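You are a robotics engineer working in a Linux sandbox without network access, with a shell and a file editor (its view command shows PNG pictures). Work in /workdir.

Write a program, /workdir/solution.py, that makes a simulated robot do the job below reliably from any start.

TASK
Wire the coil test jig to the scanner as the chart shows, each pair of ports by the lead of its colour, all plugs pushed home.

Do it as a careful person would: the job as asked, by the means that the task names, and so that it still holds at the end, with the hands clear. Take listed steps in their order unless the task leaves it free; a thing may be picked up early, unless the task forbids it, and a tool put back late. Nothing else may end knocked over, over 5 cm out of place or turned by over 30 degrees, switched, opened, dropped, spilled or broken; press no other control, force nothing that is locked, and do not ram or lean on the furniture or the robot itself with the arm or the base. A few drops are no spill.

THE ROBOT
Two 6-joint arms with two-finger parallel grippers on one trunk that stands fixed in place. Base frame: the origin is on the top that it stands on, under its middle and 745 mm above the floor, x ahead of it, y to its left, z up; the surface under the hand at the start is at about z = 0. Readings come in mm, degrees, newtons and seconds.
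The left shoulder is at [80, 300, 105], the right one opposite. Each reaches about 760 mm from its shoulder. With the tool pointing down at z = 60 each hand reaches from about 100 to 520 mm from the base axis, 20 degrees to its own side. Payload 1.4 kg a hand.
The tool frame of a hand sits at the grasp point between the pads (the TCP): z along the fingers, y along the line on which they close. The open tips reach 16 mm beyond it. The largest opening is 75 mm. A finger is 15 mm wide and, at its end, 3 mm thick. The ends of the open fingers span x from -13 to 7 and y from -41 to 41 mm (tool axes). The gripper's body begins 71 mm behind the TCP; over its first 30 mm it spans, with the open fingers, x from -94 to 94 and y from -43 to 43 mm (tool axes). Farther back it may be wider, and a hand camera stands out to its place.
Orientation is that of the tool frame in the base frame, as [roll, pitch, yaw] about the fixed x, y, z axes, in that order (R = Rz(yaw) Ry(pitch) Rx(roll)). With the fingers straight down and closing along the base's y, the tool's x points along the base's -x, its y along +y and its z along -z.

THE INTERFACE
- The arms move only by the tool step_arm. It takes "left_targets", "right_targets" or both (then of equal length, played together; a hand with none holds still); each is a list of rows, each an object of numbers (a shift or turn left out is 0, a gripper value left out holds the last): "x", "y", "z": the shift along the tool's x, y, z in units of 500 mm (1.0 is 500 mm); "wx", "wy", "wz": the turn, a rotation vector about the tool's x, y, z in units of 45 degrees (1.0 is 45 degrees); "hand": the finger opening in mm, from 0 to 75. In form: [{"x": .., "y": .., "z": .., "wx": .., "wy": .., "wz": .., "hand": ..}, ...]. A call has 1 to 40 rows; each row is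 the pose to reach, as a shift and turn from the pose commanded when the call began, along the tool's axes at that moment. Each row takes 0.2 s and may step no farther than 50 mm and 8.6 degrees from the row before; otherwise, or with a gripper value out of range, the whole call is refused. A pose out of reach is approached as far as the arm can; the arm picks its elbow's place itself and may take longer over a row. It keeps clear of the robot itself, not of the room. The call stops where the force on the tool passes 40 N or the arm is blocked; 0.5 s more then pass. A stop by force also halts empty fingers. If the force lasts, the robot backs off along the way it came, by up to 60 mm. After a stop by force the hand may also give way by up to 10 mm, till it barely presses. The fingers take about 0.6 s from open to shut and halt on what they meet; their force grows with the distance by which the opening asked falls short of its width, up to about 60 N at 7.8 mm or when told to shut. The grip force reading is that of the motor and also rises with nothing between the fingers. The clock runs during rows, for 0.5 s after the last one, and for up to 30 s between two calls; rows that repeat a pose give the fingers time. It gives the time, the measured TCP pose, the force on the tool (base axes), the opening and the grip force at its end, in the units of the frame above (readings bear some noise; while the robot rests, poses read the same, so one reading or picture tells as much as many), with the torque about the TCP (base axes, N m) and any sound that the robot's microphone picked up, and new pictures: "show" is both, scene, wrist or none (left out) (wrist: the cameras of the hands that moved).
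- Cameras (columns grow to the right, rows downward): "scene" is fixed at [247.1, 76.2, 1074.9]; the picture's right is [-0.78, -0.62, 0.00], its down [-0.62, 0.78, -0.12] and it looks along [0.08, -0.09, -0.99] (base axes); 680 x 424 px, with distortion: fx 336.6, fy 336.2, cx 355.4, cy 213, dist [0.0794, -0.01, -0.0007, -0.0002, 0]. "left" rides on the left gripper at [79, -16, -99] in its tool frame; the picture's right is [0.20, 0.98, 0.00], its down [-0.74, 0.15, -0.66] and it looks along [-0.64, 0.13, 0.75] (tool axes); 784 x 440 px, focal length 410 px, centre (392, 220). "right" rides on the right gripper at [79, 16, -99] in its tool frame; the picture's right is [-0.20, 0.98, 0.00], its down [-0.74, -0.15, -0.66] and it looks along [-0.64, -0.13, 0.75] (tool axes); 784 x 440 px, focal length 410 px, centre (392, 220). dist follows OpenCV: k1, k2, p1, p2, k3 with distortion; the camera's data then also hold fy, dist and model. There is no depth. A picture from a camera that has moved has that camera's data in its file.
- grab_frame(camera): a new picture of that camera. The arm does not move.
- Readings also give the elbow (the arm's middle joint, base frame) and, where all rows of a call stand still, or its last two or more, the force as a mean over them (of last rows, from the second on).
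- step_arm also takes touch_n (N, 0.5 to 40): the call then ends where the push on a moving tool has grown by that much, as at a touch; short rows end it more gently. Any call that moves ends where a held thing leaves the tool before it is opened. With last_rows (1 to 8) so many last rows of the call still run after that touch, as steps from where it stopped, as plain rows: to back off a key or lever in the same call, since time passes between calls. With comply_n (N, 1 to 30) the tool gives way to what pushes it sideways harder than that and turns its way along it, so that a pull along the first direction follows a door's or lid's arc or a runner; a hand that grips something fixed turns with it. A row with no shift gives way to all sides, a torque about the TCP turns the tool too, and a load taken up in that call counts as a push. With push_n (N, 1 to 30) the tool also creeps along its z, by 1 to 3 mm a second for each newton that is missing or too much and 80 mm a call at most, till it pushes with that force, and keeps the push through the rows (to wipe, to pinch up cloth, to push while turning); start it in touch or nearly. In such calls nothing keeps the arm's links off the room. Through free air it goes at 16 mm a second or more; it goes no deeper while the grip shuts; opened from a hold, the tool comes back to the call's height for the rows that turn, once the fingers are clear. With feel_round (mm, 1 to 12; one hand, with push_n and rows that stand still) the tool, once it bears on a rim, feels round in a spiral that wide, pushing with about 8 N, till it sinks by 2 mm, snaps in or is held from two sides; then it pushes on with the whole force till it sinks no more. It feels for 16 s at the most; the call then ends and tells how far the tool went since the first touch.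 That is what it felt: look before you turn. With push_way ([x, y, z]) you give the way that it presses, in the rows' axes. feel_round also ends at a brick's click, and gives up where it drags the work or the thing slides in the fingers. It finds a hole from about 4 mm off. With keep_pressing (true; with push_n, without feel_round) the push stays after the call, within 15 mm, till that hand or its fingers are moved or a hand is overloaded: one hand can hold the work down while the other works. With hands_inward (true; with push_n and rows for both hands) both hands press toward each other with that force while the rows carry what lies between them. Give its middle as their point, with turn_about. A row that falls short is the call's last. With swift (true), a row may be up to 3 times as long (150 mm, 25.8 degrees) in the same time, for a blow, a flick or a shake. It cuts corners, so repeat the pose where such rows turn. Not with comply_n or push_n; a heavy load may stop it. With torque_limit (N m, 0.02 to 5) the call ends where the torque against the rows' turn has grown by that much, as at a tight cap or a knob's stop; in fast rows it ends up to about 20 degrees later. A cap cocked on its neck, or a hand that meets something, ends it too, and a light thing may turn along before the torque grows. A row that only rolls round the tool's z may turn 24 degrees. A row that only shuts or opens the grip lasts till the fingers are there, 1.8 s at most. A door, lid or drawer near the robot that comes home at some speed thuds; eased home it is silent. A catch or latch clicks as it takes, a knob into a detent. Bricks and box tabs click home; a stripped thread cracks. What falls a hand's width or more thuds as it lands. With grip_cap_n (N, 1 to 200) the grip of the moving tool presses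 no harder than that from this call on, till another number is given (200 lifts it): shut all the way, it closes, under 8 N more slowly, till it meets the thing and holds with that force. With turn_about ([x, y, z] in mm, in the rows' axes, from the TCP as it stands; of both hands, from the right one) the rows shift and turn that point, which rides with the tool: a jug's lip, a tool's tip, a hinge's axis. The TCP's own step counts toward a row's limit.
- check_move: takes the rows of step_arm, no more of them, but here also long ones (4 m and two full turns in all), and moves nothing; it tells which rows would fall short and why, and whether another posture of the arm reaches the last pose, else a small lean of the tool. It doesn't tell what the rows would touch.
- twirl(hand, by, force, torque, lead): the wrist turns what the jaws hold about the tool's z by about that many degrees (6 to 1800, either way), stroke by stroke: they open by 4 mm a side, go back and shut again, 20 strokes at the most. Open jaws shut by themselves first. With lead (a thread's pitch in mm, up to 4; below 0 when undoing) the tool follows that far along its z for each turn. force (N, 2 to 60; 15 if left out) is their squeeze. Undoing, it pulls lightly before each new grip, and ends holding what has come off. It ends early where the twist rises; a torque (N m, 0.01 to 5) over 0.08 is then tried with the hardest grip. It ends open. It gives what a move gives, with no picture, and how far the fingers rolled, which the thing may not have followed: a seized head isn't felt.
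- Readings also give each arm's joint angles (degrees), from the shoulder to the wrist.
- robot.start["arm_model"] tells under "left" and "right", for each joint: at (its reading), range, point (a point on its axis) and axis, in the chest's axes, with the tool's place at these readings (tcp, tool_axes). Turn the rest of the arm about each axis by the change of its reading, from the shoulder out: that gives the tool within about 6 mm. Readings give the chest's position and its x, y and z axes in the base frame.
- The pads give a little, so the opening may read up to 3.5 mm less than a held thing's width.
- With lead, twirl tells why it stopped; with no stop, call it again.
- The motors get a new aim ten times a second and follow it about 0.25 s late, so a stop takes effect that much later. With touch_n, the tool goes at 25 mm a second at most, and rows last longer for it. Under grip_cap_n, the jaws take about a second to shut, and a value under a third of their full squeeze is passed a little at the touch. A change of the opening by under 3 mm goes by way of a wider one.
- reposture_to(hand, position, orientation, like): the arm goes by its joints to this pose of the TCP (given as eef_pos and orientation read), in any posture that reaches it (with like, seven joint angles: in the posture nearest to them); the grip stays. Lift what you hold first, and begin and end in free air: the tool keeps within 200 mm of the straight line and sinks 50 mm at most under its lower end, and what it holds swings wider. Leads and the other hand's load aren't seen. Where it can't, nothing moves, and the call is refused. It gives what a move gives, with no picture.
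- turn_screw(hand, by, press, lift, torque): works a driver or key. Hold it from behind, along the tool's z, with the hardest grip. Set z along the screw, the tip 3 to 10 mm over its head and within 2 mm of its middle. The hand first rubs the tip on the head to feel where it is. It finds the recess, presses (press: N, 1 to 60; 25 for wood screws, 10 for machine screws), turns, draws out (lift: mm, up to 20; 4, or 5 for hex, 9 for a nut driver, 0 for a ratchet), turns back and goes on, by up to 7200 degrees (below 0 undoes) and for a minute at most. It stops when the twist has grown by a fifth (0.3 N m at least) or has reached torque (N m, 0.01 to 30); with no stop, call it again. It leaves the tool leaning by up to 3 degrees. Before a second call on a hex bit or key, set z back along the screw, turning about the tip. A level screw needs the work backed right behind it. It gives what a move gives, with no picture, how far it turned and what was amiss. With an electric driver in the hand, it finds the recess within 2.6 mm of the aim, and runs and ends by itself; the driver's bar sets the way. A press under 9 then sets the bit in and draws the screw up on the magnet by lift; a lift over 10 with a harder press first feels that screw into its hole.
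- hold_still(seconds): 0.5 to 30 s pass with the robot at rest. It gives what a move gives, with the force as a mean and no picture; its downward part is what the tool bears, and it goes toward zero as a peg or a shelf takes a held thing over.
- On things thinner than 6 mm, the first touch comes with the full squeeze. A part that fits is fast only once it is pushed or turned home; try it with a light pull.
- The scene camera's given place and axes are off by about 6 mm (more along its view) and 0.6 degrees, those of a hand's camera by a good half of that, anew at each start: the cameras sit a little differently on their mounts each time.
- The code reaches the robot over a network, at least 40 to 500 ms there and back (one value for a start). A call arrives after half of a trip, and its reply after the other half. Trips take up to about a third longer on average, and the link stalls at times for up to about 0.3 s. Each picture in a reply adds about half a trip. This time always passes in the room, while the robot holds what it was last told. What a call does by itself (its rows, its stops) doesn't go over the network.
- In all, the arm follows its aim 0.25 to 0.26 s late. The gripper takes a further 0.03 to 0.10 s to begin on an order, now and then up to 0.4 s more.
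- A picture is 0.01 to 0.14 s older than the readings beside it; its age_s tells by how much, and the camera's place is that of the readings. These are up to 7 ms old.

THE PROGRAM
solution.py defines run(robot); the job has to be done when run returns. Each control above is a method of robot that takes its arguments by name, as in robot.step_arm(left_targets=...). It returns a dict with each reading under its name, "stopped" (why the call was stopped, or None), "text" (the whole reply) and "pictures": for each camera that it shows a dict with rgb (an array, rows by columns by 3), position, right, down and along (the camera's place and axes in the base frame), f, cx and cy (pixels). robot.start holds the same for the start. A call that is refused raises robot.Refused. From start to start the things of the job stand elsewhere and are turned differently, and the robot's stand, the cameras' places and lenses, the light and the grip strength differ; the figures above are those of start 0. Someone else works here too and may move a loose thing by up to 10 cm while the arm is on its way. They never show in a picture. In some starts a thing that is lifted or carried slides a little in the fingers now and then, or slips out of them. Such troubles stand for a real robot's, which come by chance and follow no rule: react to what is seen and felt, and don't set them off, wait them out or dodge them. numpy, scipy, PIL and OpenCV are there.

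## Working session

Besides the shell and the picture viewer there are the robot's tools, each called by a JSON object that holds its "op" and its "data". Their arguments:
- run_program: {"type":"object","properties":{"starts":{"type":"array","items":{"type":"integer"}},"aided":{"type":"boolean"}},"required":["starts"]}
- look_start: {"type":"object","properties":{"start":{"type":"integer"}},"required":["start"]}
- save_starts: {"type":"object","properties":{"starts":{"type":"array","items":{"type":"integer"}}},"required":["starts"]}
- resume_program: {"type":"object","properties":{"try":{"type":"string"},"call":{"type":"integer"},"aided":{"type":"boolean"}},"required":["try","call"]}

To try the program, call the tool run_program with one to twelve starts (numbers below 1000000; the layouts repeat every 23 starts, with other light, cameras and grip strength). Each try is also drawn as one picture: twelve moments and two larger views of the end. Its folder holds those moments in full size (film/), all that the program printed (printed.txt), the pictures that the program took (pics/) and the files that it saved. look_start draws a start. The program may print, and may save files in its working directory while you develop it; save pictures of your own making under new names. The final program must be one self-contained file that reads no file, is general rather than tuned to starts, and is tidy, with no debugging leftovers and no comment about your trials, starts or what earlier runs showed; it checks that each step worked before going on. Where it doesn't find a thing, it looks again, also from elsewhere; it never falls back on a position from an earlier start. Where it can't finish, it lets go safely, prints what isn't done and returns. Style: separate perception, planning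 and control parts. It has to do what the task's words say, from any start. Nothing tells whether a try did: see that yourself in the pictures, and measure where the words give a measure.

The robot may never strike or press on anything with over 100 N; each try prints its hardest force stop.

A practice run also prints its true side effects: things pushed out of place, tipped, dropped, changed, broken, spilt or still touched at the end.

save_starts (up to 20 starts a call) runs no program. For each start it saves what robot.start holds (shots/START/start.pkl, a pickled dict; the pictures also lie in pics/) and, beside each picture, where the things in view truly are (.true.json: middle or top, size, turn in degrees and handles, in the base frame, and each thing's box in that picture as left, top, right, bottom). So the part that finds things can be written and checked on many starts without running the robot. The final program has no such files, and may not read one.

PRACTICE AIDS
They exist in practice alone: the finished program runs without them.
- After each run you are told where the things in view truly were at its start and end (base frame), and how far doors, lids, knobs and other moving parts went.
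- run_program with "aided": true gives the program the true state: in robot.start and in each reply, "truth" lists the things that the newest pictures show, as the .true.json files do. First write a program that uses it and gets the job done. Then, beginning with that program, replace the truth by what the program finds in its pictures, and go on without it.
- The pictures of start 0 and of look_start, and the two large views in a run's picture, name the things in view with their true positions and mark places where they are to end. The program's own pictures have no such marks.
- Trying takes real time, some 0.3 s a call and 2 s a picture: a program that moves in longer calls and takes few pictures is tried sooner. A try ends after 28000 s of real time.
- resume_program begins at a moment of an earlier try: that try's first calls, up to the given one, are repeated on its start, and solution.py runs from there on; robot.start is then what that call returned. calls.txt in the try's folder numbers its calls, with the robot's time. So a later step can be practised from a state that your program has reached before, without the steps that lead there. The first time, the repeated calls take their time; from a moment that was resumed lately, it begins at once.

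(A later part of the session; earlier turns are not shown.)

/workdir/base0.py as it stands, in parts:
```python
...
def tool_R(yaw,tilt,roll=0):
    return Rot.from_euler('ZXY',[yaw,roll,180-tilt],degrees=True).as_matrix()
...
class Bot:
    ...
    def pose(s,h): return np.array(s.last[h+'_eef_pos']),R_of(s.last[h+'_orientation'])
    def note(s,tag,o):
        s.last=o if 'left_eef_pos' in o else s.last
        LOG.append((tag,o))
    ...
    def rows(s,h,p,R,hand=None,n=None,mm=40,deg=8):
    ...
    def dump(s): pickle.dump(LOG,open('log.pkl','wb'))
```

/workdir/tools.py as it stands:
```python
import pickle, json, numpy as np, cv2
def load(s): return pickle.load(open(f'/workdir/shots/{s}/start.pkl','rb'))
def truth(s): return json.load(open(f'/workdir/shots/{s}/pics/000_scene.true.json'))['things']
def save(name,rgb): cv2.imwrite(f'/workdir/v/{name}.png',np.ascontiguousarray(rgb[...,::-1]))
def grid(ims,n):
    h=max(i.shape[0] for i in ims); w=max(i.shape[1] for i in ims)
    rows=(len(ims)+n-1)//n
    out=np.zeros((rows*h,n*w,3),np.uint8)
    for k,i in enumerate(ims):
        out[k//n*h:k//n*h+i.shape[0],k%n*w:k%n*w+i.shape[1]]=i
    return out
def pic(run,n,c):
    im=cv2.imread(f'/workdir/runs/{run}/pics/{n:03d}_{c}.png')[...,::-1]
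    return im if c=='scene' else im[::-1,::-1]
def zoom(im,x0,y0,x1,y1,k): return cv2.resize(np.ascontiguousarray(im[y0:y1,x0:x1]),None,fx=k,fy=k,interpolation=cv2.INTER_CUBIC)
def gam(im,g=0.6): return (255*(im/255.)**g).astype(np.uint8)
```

View /workdir/v/a.png

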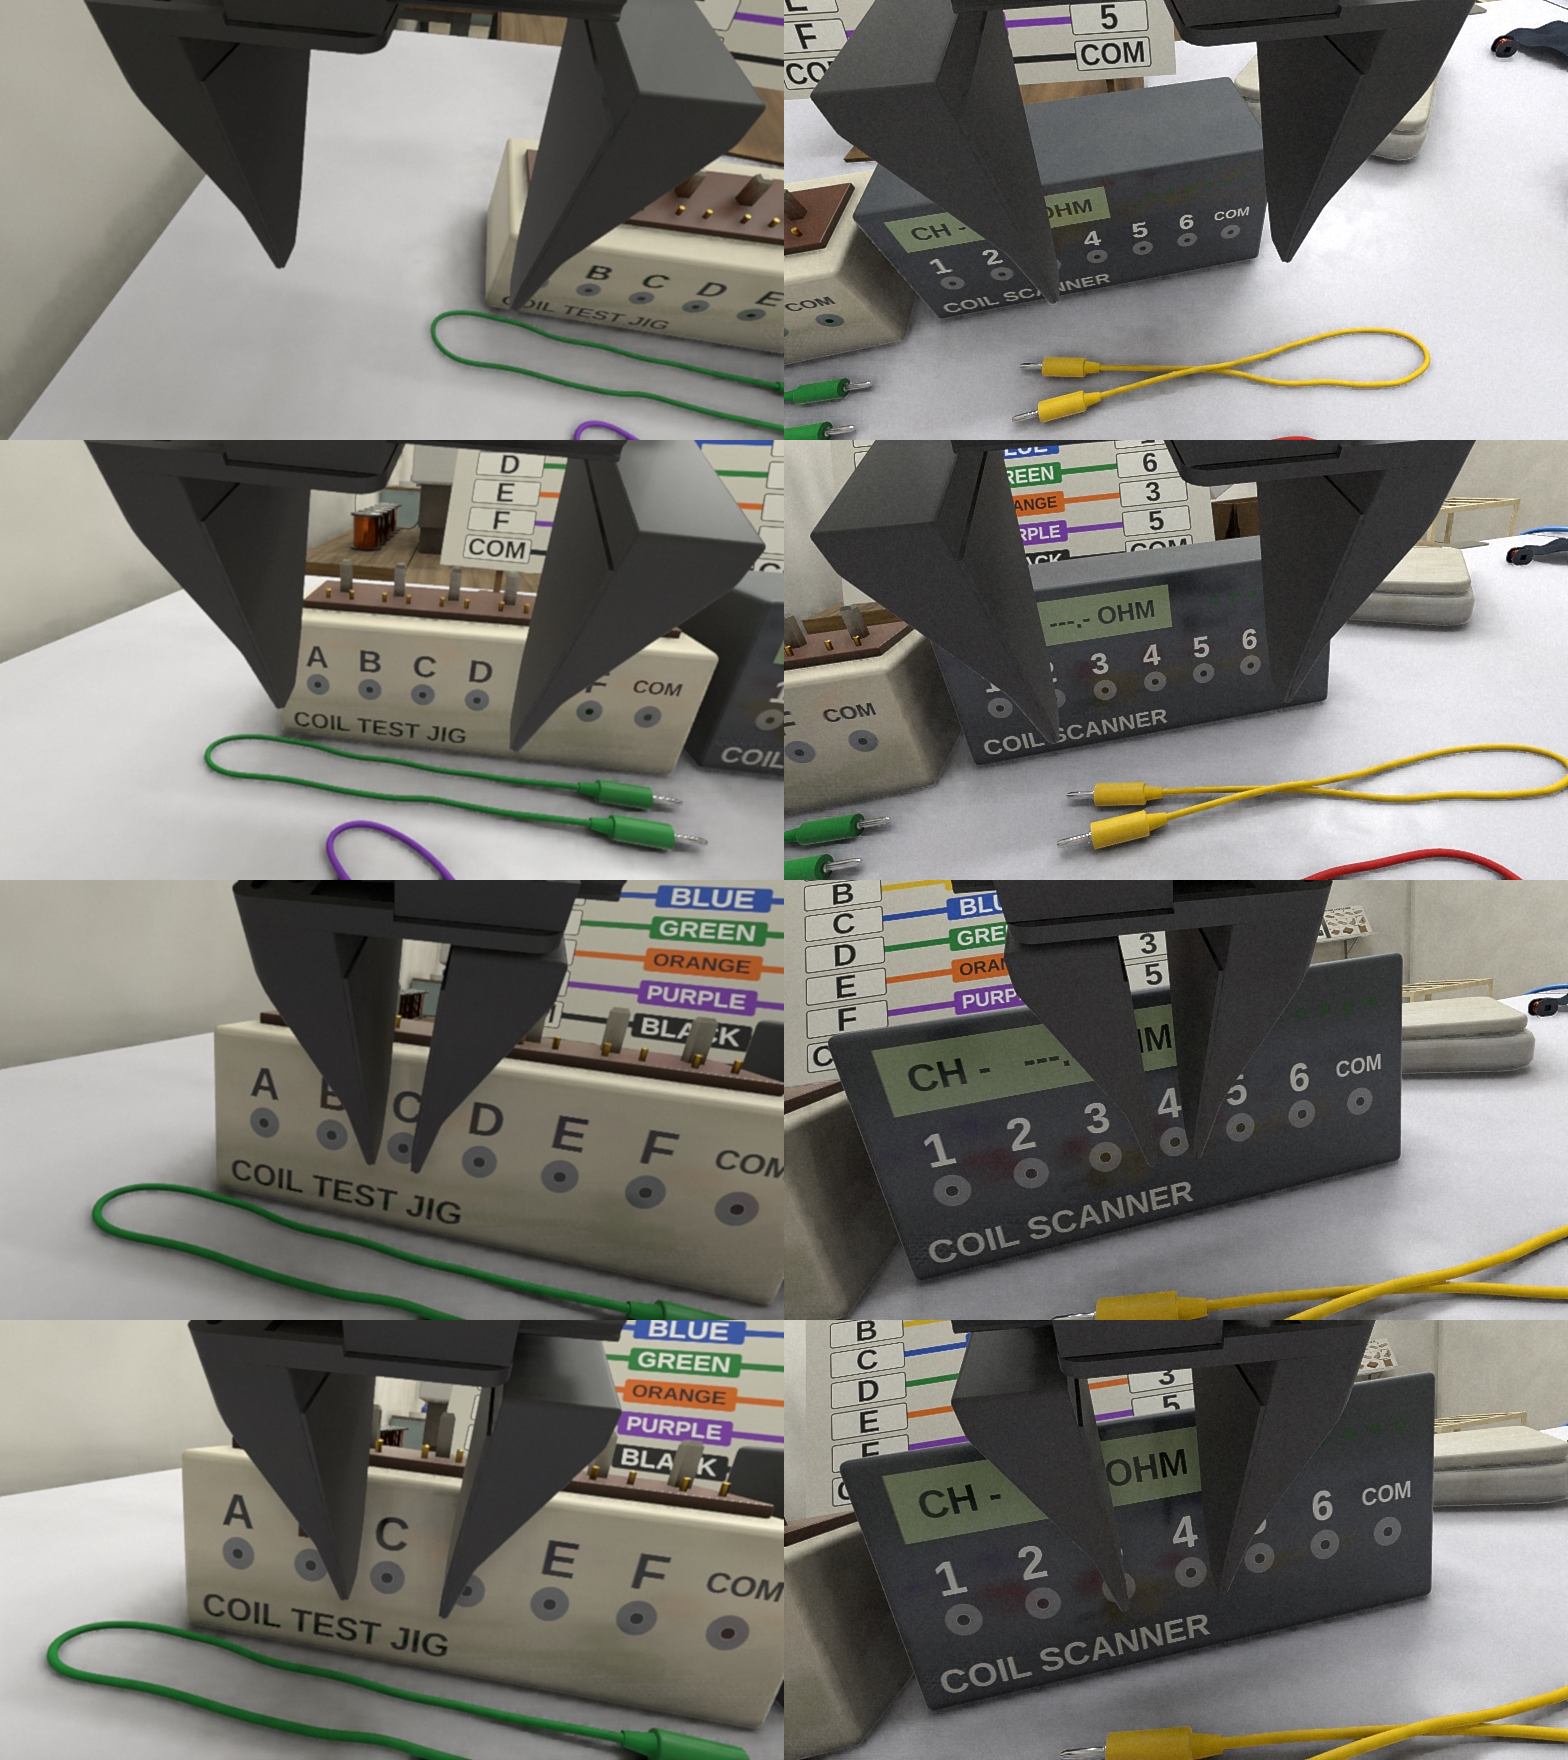

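View /workdir/v/b.png

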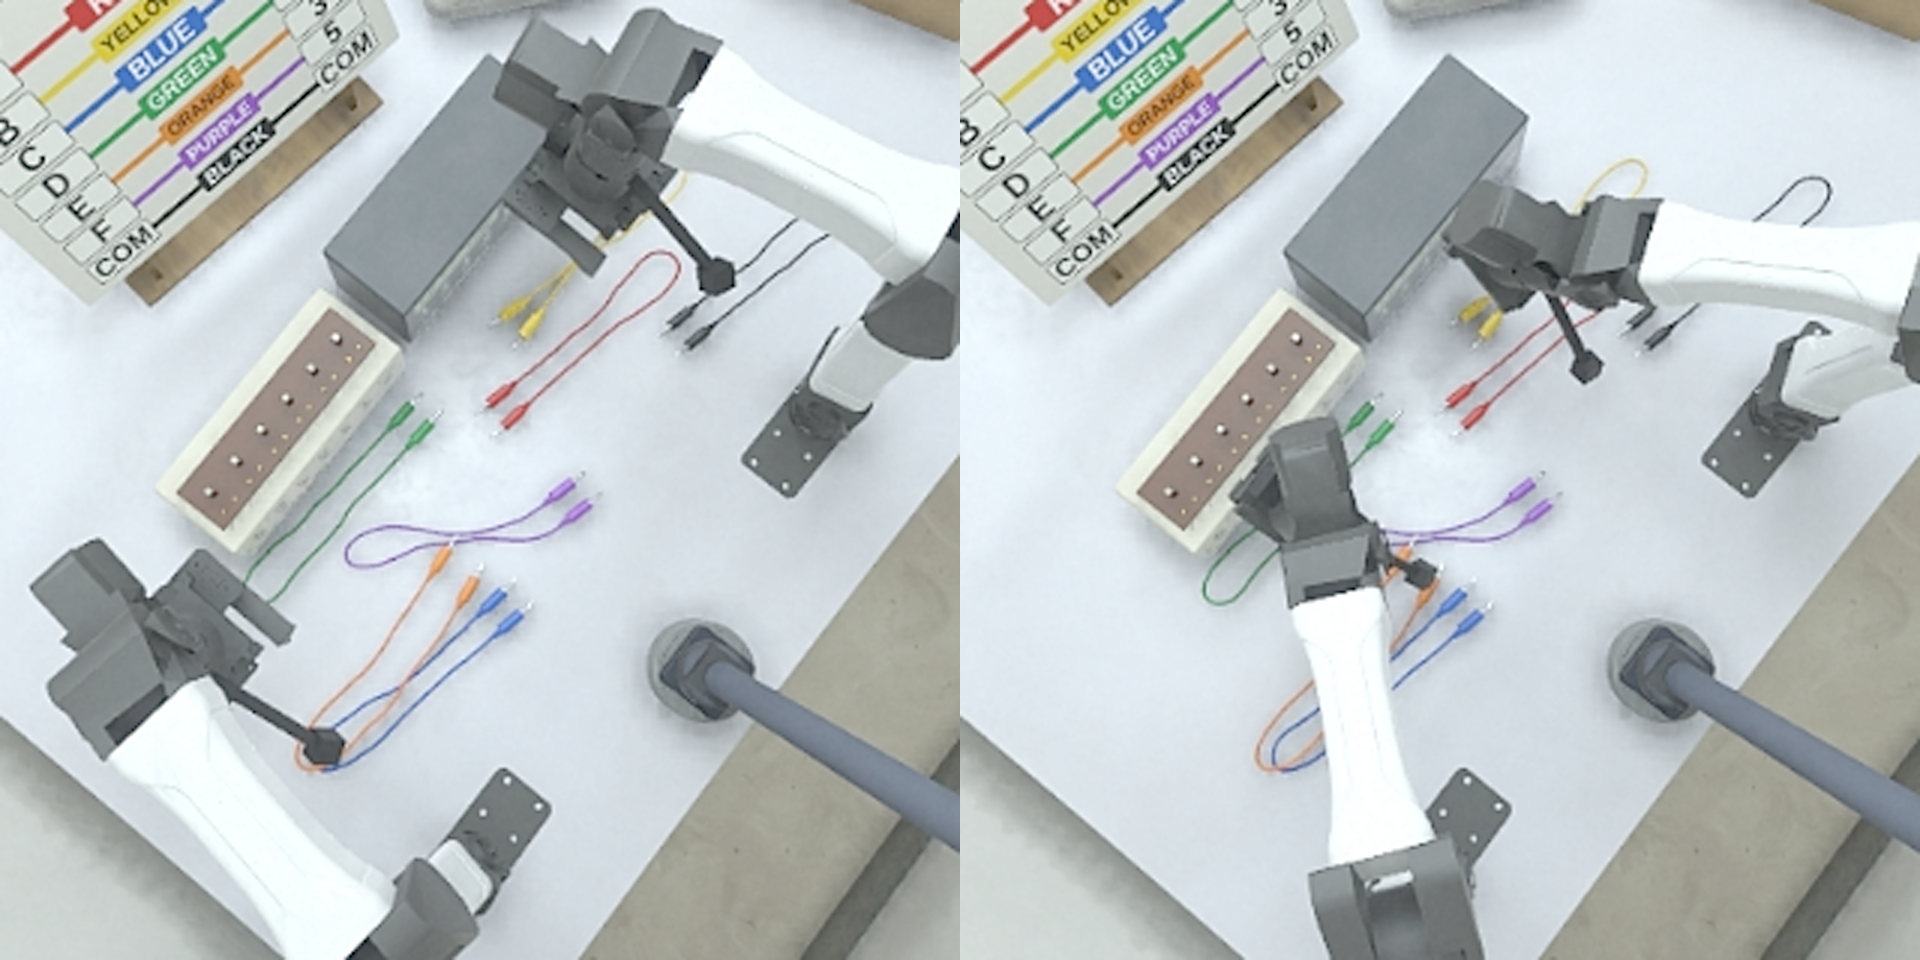

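```bash
cd /workdir; cat > k0.py <<'E'
import pickle, numpy as np
from scipy.spatial.transform import Rotation as Rot
np.set_printoptions(precision=2,suppress=True,linewidth=200)
L=pickle.load(open('runs/003_start0/log.pkl','rb'))
st=L[0][1]
def fk(m,q,chest):
    p=np.array(m['tcp']); R=np.array(m['tool_axes']).T
    for j in range(6,-1,-1):
        a=np.array(m['axis'][j])
        if not a.any(): continue
        r=Rot.from_rotvec(a/np.linalg.norm(a)*(q[j]-m['at'][j]),degrees=True).as_matrix()
        c=np.array(m['point'][j]); p=c+r@(p-c); R=r@R
    return p+chest,R
for tag,o in L[:28]:
  for h in ('left',):
    q=o[h+'_joint angles']; p,R=fk(st['arm_model'][h],q,np.array(o['chest position']))
    Rm=Rot.from_euler('xyz',o[h+'_orientation'],degrees=True).as_matrix()
    print(tag,h,q,p-o[h+'_eef_pos'],Rot.from_matrix(R@Rm.T).as_rotvec(degrees=True),o['chest position'])
for tag,o in L[:8]:
  for h in ('left','right'):
    if h in o.get('pictures',{}):
        c=o['pictures'][h]; Rm=Rot.from_euler('xyz',o[h+'_orientation'],degrees=True).as_matrix()
        print(h,Rm.T@(c['position']-o[h+'_eef_pos']),np.round(Rm.T@c['right'],4).tolist(),np.round(Rm.T@c['along'],4).tolist())
from tools import load
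for s in range(5):
  o=load(s)
  for h in ('left','right'):
        c=o['pictures'][h]; Rm=Rot.from_euler('xyz',o[h+'_orientation'],degrees=True).as_matrix()
        print(s,h,Rm.T@(c['position']-o[h+'_eef_pos']),np.round(Rm.T@c['right'],4).tolist(),np.round(Rm.T@c['along'],4).tolist())
        print(fk(o['arm_model'][h],[0,0,0,90,0,90,0],0), o['arm_model'][h]['range'])
E
python3 k0.py
```

```text
start left [0.7, 24.7, 0.0, 76.4, 79.3, 89.4, 0.9] [-0.23 -0.4   0.23] [ 0.01  0.   -0.  ] [-0.0, -0.2, 105.1]
up left [0.8, 24.6, 0.0, 69.8, 86.5, 89.4, 0.9] [ 0.06 -0.11 -0.14] [ 0.02  0.   -0.  ] [-0.0, -0.2, 105.1]
a left [7.7, 11.3, 0.0, 80.3, 87.6, 89.4, 7.1] [ 0.34 -0.42  0.04] [ 0.01 -0.02 -0.1 ] [-0.0, -0.2, 105.1]
b left [41.8, 0.3, 0.0, 108.9, 50.6, 107.5, 36.5] [-0.22 -0.15 -0.28] [0.07 0.04 0.05] [-0.0, -0.2, 105.1]
c left [36.3, 9.0, 0.0, 110.0, 34.4, 109.4, 34.7] [ 0.1  -0.22  0.12] [-0.02 -0.    0.02] [-0.0, -0.2, 105.1]
c2 left [36.1, 10.0, 0.0, 110.0, 32.7, 107.8, 31.8] [ 0.   -0.65  0.58] [-0.03 -0.11 -0.05] [-0.0, -0.2, 105.1]
small 0 1 left [36.0, 10.0, 0.0, 110.0, 32.7, 107.7, 31.7] [ 0.31 -0.35  0.63] [-0.04 -0.06  0.02] [-0.0, -0.2, 105.1]
small 0 1 left [35.9, 10.2, 0.0, 110.0, 32.7, 107.7, 31.6] [ 0.34 -0.01  0.26] [ 0.04  0.   -0.02] [-0.0, -0.2, 105.1]
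small 0 1 left [35.9, 10.3, 0.0, 110.0, 32.7, 107.6, 31.6] [-0.07 -0.62  0.28] [-0.06  0.03 -0.02] [-0.0, -0.2, 105.1]
small 0 1 left [35.8, 10.6, 0.0, 110.0, 32.7, 107.6, 31.5] [ 0.1  -0.63  0.47] [ 0.   -0.02 -0.01] [-0.0, -0.2, 105.1]
small 0 2 left [35.7, 10.9, 0.0, 110.0, 32.7, 107.6, 31.4] [ 0.16  0.05 -0.14] [0.06 0.02 0.  ] [-0.0, -0.2, 105.1]
small 0 2 left [35.6, 11.2, 0.0, 110.0, 32.7, 107.5, 31.3] [-0.24 -0.3   0.11] [ 0.04  0.02 -0.03] [-0.0, -0.2, 105.1]
small 0 -1 left [35.5, 11.3, 0.0, 110.0, 32.7, 107.5, 31.2] [-0.06  0.3  -0.12] [ 0.06 -0.    0.03] [-0.0, -0.2, 105.1]
small 0 -1 left [35.5, 11.3, 0.0, 109.9, 32.7, 107.5, 31.2] [ 0.28 -0.01  0.32] [ 0.01 -0.08  0.03] [-0.0, -0.2, 105.1]
small 0 -1 left [35.5, 11.3, 0.0, 109.9, 32.7, 107.5, 31.2] [ 0.28 -0.01  0.32] [ 0.01 -0.08 -0.07] [-0.0, -0.2, 105.1]
small 0 -1 left [35.5, 11.3, 0.0, 109.9, 32.7, 107.5, 31.2] [ 0.28 -0.01  0.22] [ 0.01 -0.08 -0.07] [-0.0, -0.2, 105.1]
small 0 -2 left [35.5, 11.2, 0.0, 110.0, 32.7, 107.5, 31.2] [0.01 0.25 0.31] [ 0.09  0.02 -0.02] [-0.0, -0.2, 105.1]
small 0 -2 left [35.6, 11.2, 0.0, 110.0, 32.7, 107.5, 31.3] [-0.04  0.    0.21] [0.04 0.02 0.07] [-0.0, -0.2, 105.1]
small 0 -2 left [35.8, 11.2, 0.0, 110.0, 32.7, 107.5, 31.3] [-0.14 -0.34  0.01] [ 0.04  0.02 -0.03] [-0.0, -0.2, 105.1]
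small 0 -2 left [35.8, 11.2, 0.0, 110.3, 32.7, 107.5, 31.3] [ 0.05 -0.    0.08] [ 0.04 -0.04  0.07] [-0.0, -0.2, 105.1]
small 0 4 left [35.7, 11.2, 0.0, 110.3, 32.7, 107.5, 31.3] [0.1  0.07 0.28] [ 0.04 -0.04  0.07] [-0.0, -0.2, 105.1]
small 1 1 left [35.7, 11.2, 0.0, 110.3, 32.7, 107.5, 31.3] [-0.2  -0.63  0.18] [ 0.04 -0.04 -0.03] [-0.0, -0.2, 105.1]
small 1 1 left [35.6, 11.2, 0.0, 110.3, 32.7, 107.5, 31.3] [-0.05 -0.46  0.18] [ 0.04 -0.04  0.07] [-0.0, -0.2, 105.1]
small 1 1 left [35.5, 11.2, 0.0, 110.3, 32.7, 107.5, 31.2] [0.2  0.09 0.38] [ 0.09 -0.04  0.08] [-0.0, -0.2, 105.1]
small 1 1 left [35.5, 11.2, 0.0, 110.4, 32.7, 107.4, 31.2] [-0.49 -0.05 -0.1 ] [-0.01  0.09 -0.12] [-0.0, -0.2, 105.1]
small 1 2 left [35.4, 11.2, 0.0, 110.5, 32.7, 107.4, 31.1] [-0.19 -0.39  0.06] [ 0.01 -0.02 -0.05] [-0.0, -0.2, 105.1]
small 1 2 left [35.2, 11.2, 0.0, 110.9, 32.6, 107.3, 31.0] [-0.19 -0.4  -0.42] [-0.01  0.08  0.02] [-0.0, -0.2, 105.1]
small 1 -1 left [35.2, 11.2, 0.0, 110.9, 32.6, 107.3, 30.9] [-0.29 -0.42 -0.32] [ 0.04  0.08 -0.07] [-0.0, -0.2, 105.1]
left [ 79.25 -15.76 -98.99] [0.2031, 0.9792, 0.0004] [-0.6439, 0.1334, 0.7534]
right [ 78.56  17.18 -99.78] [-0.2028, 0.9792, -0.0003] [-0.6439, -0.1331, 0.7534]
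left [ 78.97 -15.81 -98.69] [0.2024, 0.9793, 0.0001] [-0.644, 0.133, 0.7534]
right [ 78.51  17.22 -99.74] [-0.2022, 0.9794, -0.0004] [-0.644, -0.1327, 0.7535]
left [ 79.27 -16.29 -98.69] [0.2038, 0.979, -0.0008] [-0.6443, 0.1347, 0.7528]
right [ 78.32  17.6  -99.57] [-0.2029, 0.9792, -0.0008] [-0.6446, -0.133, 0.753]
left [ 79.22 -16.24 -98.66] [0.2034, 0.979, 0.0002] [-0.6438, 0.1336, 0.7534]
right [ 78.21  17.51 -99.42] [-0.2039, 0.979, 0.0003] [-0.6434, -0.1342, 0.7536]
left [ 79.34 -15.98 -98.93] [0.2023, 0.9794, 0.0003] [-0.6442, 0.1329, 0.7533]
right [ 78.51  17.54 -99.51] [-0.2031, 0.9792, -0.0003] [-0.644, -0.1333, 0.7532]
0 left [ 79.25 -15.76 -98.99] [0.2031, 0.9792, 0.0004] [-0.6439, 0.1334, 0.7534]
(array([565.29, 299.94, 280.06]), array([[ 0., -0.,  1.],
       [-0.,  1.,  0.],
       [-1.,  0.,  0.]])) [[-148.0, 173.0], [-88.0, 118.0], [0.0, 0.0], [2.0, 175.0], [-88.0, 88.0], [2.0, 178.0], [-118.0, 118.0]]
0 right [ 78.56  17.18 -99.78] [-0.2028, 0.9792, -0.0003] [-0.6439, -0.1331, 0.7534]
(array([ 565.32, -299.98,  280.  ]), array([[ 0.,  0.,  1.],
       [-0.,  1.,  0.],
       [-1., -0.,  0.]])) [[-148.0, 173.0], [-88.0, 118.0], [0.0, 0.0], [2.0, 175.0], [-88.0, 88.0], [2.0, 178.0], [-118.0, 118.0]]
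1 left [ 79.47 -16.   -99.16] [0.2031, 0.9792, -0.0001] [-0.6414, 0.1331, 0.7556]
(array([565.27, 300.  , 280.  ]), array([[-0.,  0.,  1.],
       [ 0.,  1., -0.],
       [-1., -0., -0.]])) [[-148.0, 173.0], [-88.0, 118.0], [0.0, 0.0], [2.0, 175.0], [-88.0, 88.0], [2.0, 178.0], [-118.0, 118.0]]
1 right [ 79.14  17.06 -99.7 ] [-0.2024, 0.9793, -0.0001] [-0.6421, -0.1328, 0.755]
(array([ 565.28, -299.98,  280.  ]), array([[ 0., -0.,  1.],
       [ 0.,  1.,  0.],
       [-1., -0.,  0.]])) [[-148.0, 173.0], [-88.0, 118.0], [0.0, 0.0], [2.0, 175.0], [-88.0, 88.0], [2.0, 178.0], [-118.0, 118.0]]
2 left [ 79.4  -15.69 -98.89] [0.2029, 0.9792, 0.0005] [-0.6422, 0.1327, 0.755]
(array([565.27, 300.07, 280.01]), array([[ 0., -0.,  1.],
       [-0.,  1.,  0.],
       [-1., -0., -0.]])) [[-148.0, 173.0], [-88.0, 118.0], [0.0, 0.0], [2.0, 175.0], [-88.0, 88.0], [2.0, 178.0], [-118.0, 118.0]]
2 right [ 79.2   17.4  -99.72] [-0.2036, 0.9791, 0.0014] [-0.6411, -0.1344, 0.7555]
(array([ 565.31, -299.93,  279.97]), array([[-0., -0.,  1.],
       [-0.,  1.,  0.],
       [-1., -0., -0.]])) [[-148.0, 173.0], [-88.0, 118.0], [0.0, 0.0], [2.0, 175.0], [-88.0, 88.0], [2.0, 178.0], [-118.0, 118.0]]
3 left [ 79.13 -16.73 -98.86] [0.202, 0.9794, -0.0006] [-0.642, 0.1329, 0.7551]
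(array([565.33, 300.02, 280.08]), array([[ 0., -0.,  1.],
       [ 0.,  1.,  0.],
       [-1.,  0., -0.]])) [[-148.0, 173.0], [-88.0, 118.0], [0.0, 0.0], [2.0, 175.0], [-88.0, 88.0], [2.0, 178.0], [-118.0, 118.0]]
3 right [ 79.71  15.78 -99.96] [-0.2035, 0.9791, -0.0007] [-0.6425, -0.1331, 0.7547]
(array([ 565.34, -300.05,  279.95]), array([[-0.,  0.,  1.],
       [ 0.,  1.,  0.],
       [-1., -0., -0.]])) [[-148.0, 173.0], [-88.0, 118.0], [0.0, 0.0], [2.0, 175.0], [-88.0, 88.0], [2.0, 178.0], [-118.0, 118.0]]
4 left [ 78.85 -16.58 -99.24] [0.2019, 0.9795, -0.0007] [-0.6417, 0.1328, 0.7553]
(array([565.23, 299.99, 279.92]), array([[-0.,  0.,  1.],
       [-0.,  1., -0.],
       [-1.,  0.,  0.]])) [[-148.0, 173.0], [-88.0, 118.0], [0.0, 0.0], [2.0, 175.0], [-88.0, 88.0], [2.0, 178.0], [-118.0, 118.0]]
4 right [ 78.65  15.81 -99.69] [-0.2036, 0.9791, 0.0005] [-0.6424, -0.134, 0.7545]
(array([ 565.28, -299.98,  280.1 ]), array([[ 0.,  0.,  1.],
       [-0.,  1., -0.],
       [-1., -0.,  0.]])) [[-148.0, 173.0], [-88.0, 118.0], [0.0, 0.0], [2.0, 175.0], [-88.0, 88.0], [2.0, 178.0], [-118.0, 118.0]]
```

```bash
cd /workdir; cat >> base0.py <<'E'
ACT=[0,1,3,4,5,6]
class Kin:
    def __init__(s,m,chest):
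        s.at=np.array(m['at'])[ACT]; s.ax=np.array(m['axis'])[ACT]; s.ax/=np.linalg.norm(s.ax,axis=1)[:,None]
        s.pt=np.array(m['point'])[ACT]+chest; s.p=np.array(m['tcp'])+chest; s.R=Rot.from_matrix(np.array(m['tool_axes']).T).as_matrix()
        s.lim=np.array(m['range'])[ACT]
    def fk(s,q,jac=False):
        R=np.eye(3); t=np.zeros(3); A=[];P=[]
        rs=Rot.from_rotvec(s.ax*np.radians(q-s.at)[:,None]).as_matrix()
        for j in range(6):
            A.append(R@s.ax[j]); P.append(R@s.pt[j]+t)
            t=t+R@(s.pt[j]-rs[j]@s.pt[j]); R=R@rs[j]
        p=R@s.p+t
        if not jac: return p,R@s.R
        A=np.array(A); return p,R@s.R,np.vstack([np.radians(np.cross(A,p-np.array(P))).T,A.T])
    def ik(s,p,R,q):
        q=np.array(q,float)
        for i in range(40):
            p0,R0,J=s.fk(q,True); e=np.r_[p-p0,Rot.from_matrix(R@R0.T).as_rotvec(degrees=True)]
            if abs(e).max()<1e-3: break
            d=np.linalg.solve(J.T@J+1e-4*np.eye(6),J.T@e); q+=d/max(1,abs(d).max()/20)
        return q
class Bot2(Bot):
    def __init__(s,robot):
        super().__init__(robot); s.k={h:Kin(robot.start['arm_model'][h],np.array([0,0,105.])) for h in ('left','right')}
        s.cmd={h:s.pose(h) for h in s.k}
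    def q(s,h): return s.k[h].ik(*s.pose(h),np.array(s.last[h+'_joint angles'])[ACT])
    def qc(s,h): return s.k[h].ik(*s.cmd[h],s.q(h))
    def rep(s,h,p,R):
        o=s.r.reposture_to(hand=h,position=list(map(float,p)),orientation=Rot.from_matrix(R).as_euler('xyz',degrees=True).tolist()); s.note('rep',o); s.cmd[h]=(np.array(p,float),R); return o
    def play(s,tag,poses,hand=None,**k):
        for h,ps in poses.items():
            p0,R0=s.cmd[h]; rows=[]
            for p,R in ps:
                r=dict(zip(('x','y','z','wx','wy','wz'),map(float,np.r_[R0.T@(p-p0)/500,Rot.from_matrix(R0.T@R).as_rotvec(degrees=True)/45])))
                if hand is not None: r['hand']=hand
                rows.append(r)
            k[h+'_targets']=rows
        o=s.r.step_arm(**k); s.note(tag,o)
        for h,ps in poses.items():
            s.cmd[h]=ps[-1]
            print(tag,h,o['clock'],'dq',np.round(s.qc(h)-s.q(h),2),'dp',np.round(s.cmd[h][0]-s.pose(h)[0],1),'F',o[h+'_contact_force'],o[h+'_torque'],o[h+'_grip_width'],o['stopped'])
        return o
    def line(s,h,p,R,mm=40,deg=8,n=None):
        p0,R0=s.cmd[h]; p=np.array(p,float); w=Rot.from_matrix(R0.T@R).as_rotvec()
        n=n or max(1,int(np.ceil(max(np.linalg.norm(p-p0)/mm,np.degrees(np.linalg.norm(w))/deg))))
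        return [(p0+(p-p0)*i/n,R0@Rot.from_rotvec(w*i/n).as_matrix()) for i in range(1,n+1)]
np.set_printoptions(suppress=True,linewidth=200)
E
cat base0.py > solution.py; cat >> solution.py <<'E'
def run(robot):
    b=Bot2(robot); H=('left','right')
    b.note('start',robot.start)
    b.play('still',{h:[b.cmd[h]]*4 for h in H},hand=20)
    for h,y in zip(H,(150,-150)):
        o=b.rep(h,[360,y,100],tool_R(0,30)); print(o['text'])
    b.play('still',{h:[b.cmd[h]]*4 for h in H})
    q0={h:b.qc(h) for h in H}
    sg=np.array([1,1,-1,1,1,1.])
    for a in [2,2.5,3,2.5,2,1.5,1,0.5,0,-0.5,-1,-2,-1.7,-1.4,-1.1,-0.8,-0.5,-0.2,0.1,0.4,2,0]:
        b.play('sweep %.1f'%a,{h:[b.k[h].fk(q0[h]+a*sg)] for h in H})
    for amp,n,hold in [(2,8,1),(2,14,1),(2,8,2),(1.5,6,2),(3,12,1)]:
      for s in (1,-1):
        b.play('away',{h:[b.k[h].fk(q0[h]+s*2*sg)] for h in H})
        b.play('dither %s'%((amp,n,hold),),{h:[b.k[h].fk(q0[h]+s*sg*amp*(1-i/n)*(-1)**(i+1)*np.array([.7,.7,.7,1,1,1])) for i in range(n+1) for _ in range(hold)] for h in H})
    b.play('still',{h:[b.cmd[h]]*10 for h in H})
    b.dump()
E
```

```text
(no output)
```

{"op": "run_program", "data": {"starts": [1]}}

```text
start 1: the program ran to its end; ended at 79 s after 47 calls; force stops 0; side effects: none; picture: runs/004_start1/film.png
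truly, at the start (base frame, mm): coil scanner middle [497.0, -210.0, 58.0], turned -90.0 degrees; red lead middle [303.0, -221.0, 4.0]; red plug middle [260.0, -84.0, 6.0], turned 3.0 degrees; red plug middle [289.0, -83.0, 6.0], turned 4.0 degrees; yellow lead middle [368.0, -338.0, 3.0]; yellow plug middle [379.0, -213.0, 6.0], turned 32.0 degrees; yellow plug middle [406.0, -204.0, 6.0], turned -164.0 degrees; blue lead middle [114.0, 68.0, 2.0]; blue plug middle [190.0, -53.0, 6.0], turned -80.0 degrees; blue plug middle [165.0, -66.0, 6.0], turned 22.0 degrees; green lead middle [396.0, 114.0, 2.0]; green plug middle [391.0, -31.0, 6.0], turned 167.0 degrees; green plug middle [364.0, -22.0, 6.0], turned -18.0 degrees; orange lead middle [281.0, 166.0, 3.0]; orange plug middle [275.0, 23.0, 6.0], turned -7.0 degrees; orange plug middle [246.0, 26.0, 6.0], turned -10.0 degrees
truly, at the end (base frame, mm): coil scanner middle [497.0, -210.0, 58.0], turned -90.0 degrees; red lead middle [303.0, -221.0, 4.0]; red plug middle [260.0, -84.0, 6.0], turned 3.0 degrees; red plug middle [289.0, -83.0, 6.0], turned 4.0 degrees; yellow lead middle [368.0, -338.0, 3.0]; yellow plug middle [379.0, -213.0, 6.0], turned 32.0 degrees; yellow plug middle [406.0, -204.0, 6.0], turned -164.0 degrees; blue lead middle [114.0, 68.0, 2.0]; blue plug middle [190.0, -53.0, 6.0], turned -80.0 degrees; blue plug middle [165.0, -66.0, 6.0], turned 22.0 degrees; green lead middle [396.0, 114.0, 2.0]; green plug middle [391.0, -31.0, 6.0], turned 167.0 degrees; green plug middle [364.0, -22.0, 6.0], turned -18.0 degrees; orange lead middle [281.0, 166.0, 3.0]; orange plug middle [275.0, 23.0, 6.0], turned -7.0 degrees; orange plug middle [246.0, 26.0, 6.0], turned -10.0 degrees
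, 8, 2) right 57.4 dq [ 0.18 -0.13 -0.2   0.12  0.04  0.01] dp [-0.   1.1  1.7] F [-0.2, 0.5, -0.4] [-0.01, -0.01, 0.0] 20.1 None
away left 58.5 dq [ 0.45  1.14 -1.58  1.2   1.02  0.77] dp [ 2.3 -1.6  1.5] F [-2.0, 2.3, -1.0] [-0.06, -0.04, -0.05] 20.5 None
away right 58.5 dq [ 0.36  1.01 -1.39  1.13  0.81  0.78] dp [1.7 1.4 1.1] F [-2.5, -2.7, -2.0] [0.04, -0.03, 0.06] 20.1 None
dither (1.5, 6, 2) left 62.1 dq [-0.06 -0.14 -0.32  0.19 -0.07 -0.04] dp [ 0.7 -0.2  2.3] F [-1.0, 1.3, -1.6] [-0.02, -0.01, 0.02] 20.5 None
dither (1.5, 6, 2) right 62.1 dq [-0.02 -0.22  0.09 -0.02 -0.05 -0.06] dp [-0.3 -0.2  0.7] F [0.2, 0.7, -0.4] [0.01, 0.02, 0.0] 20.1 None
away left 63.2 dq [-0.52 -0.83  0.62 -0.83 -0.79 -0.91] dp [0.8 1.1 1.9] F [2.5, -2.4, 1.1] [0.04, 0.04, 0.02] 20.5 None
away right 63.2 dq [-0.49 -1.09  1.25 -1.54 -1.01 -0.88] dp [ 0.4 -0.4  0.6] F [2.3, 2.1, 1.5] [-0.06, 0.07, -0.03] 20.1 None
dither (1.5, 6, 2) left 66.9 dq [ 0.07 -0.02 -0.69  0.1  -0.06  0.17] dp [ 2.2 -2.1  3.8] F [-0.5, -0.7, -0.8] [0.06, 0.04, 0.03] 20.5 None
dither (1.5, 6, 2) right 66.9 dq [-0.04  0.24 -1.01  0.45 -0.15 -0.03] dp [2.4 1.6 3.7] F [-1.8, -0.2, -1.3] [-0.01, -0.04, 0.0] 20.1 None
away left 67.9 dq [ 0.44  0.81 -1.31  1.31  1.1   0.95] dp [ 1.  -0.6  1.7] F [-3.0, 2.6, -1.3] [-0.01, -0.02, -0.06] 20.5 None
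away right 67.9 dq [ 0.33  0.98 -1.39  1.35  0.92  0.97] dp [1.2 0.6 1.1] F [-1.5, -1.9, -2.7] [0.0, -0.06, 0.08] 20.1 None
dither (3, 12, 1) left 71.3 dq [-0.09 -0.54  0.24 -0.07 -0.04  0.09] dp [-0.5  0.7  1.7] F [1.5, -0.9, 0.3] [-0.02, 0.01, 0.01] 20.5 None
dither (3, 12, 1) right 71.3 dq [-0.18 -0.28 -0.08 -0.   -0.03 -0.08] dp [ 0.8 -0.7  2. ] F [0.9, 1.2, 1.3] [-0.06, 0.02, -0.02] 20.1 None
away left 72.3 dq [-0.65 -1.31  1.14 -1.2  -1.21 -0.85] dp [-0.2  1.1  1.9] F [1.6, -2.6, 1.9] [0.02, 0.01, 0.02] 20.5 None
away right 72.3 dq [-0.76 -0.79  0.66 -1.2  -1.13 -1.19] dp [ 2.1 -1.1  1.8] F [2.9, 2.6, 1.3] [-0.01, 0.06, -0.1] 20.1 None
dither (3, 12, 1) left 75.7 dq [-0.12  0.43 -0.93  0.4  -0.19 -0.04] dp [ 2.4 -1.2  2.3] F [-2.7, 1.4, -1.7] [0.01, 0.01, -0.01] 20.5 None
dither (3, 12, 1) right 75.7 dq [-0.12  0.37 -0.7   0.3  -0.05  0.06] dp [2.  0.6 1.5] F [-2.1, -1.6, -1.8] [-0.01, -0.04, 0.02] 20.1 None
still left 78.5 dq [-0.12  0.39 -0.83  0.34 -0.19 -0.04] dp [ 2.2 -1.1  2. ] F [-1.8, 1.2, -0.8] [-0.04, -0.02, -0.02] 20.5 None
still right 78.5 dq [-0.14  0.4  -0.71  0.34 -0.15 -0.03] dp [1.8 0.6 1.3] F [-1.8, -1.8, -1.3] [-0.02, -0.03, 0.02] 20.1 None
```

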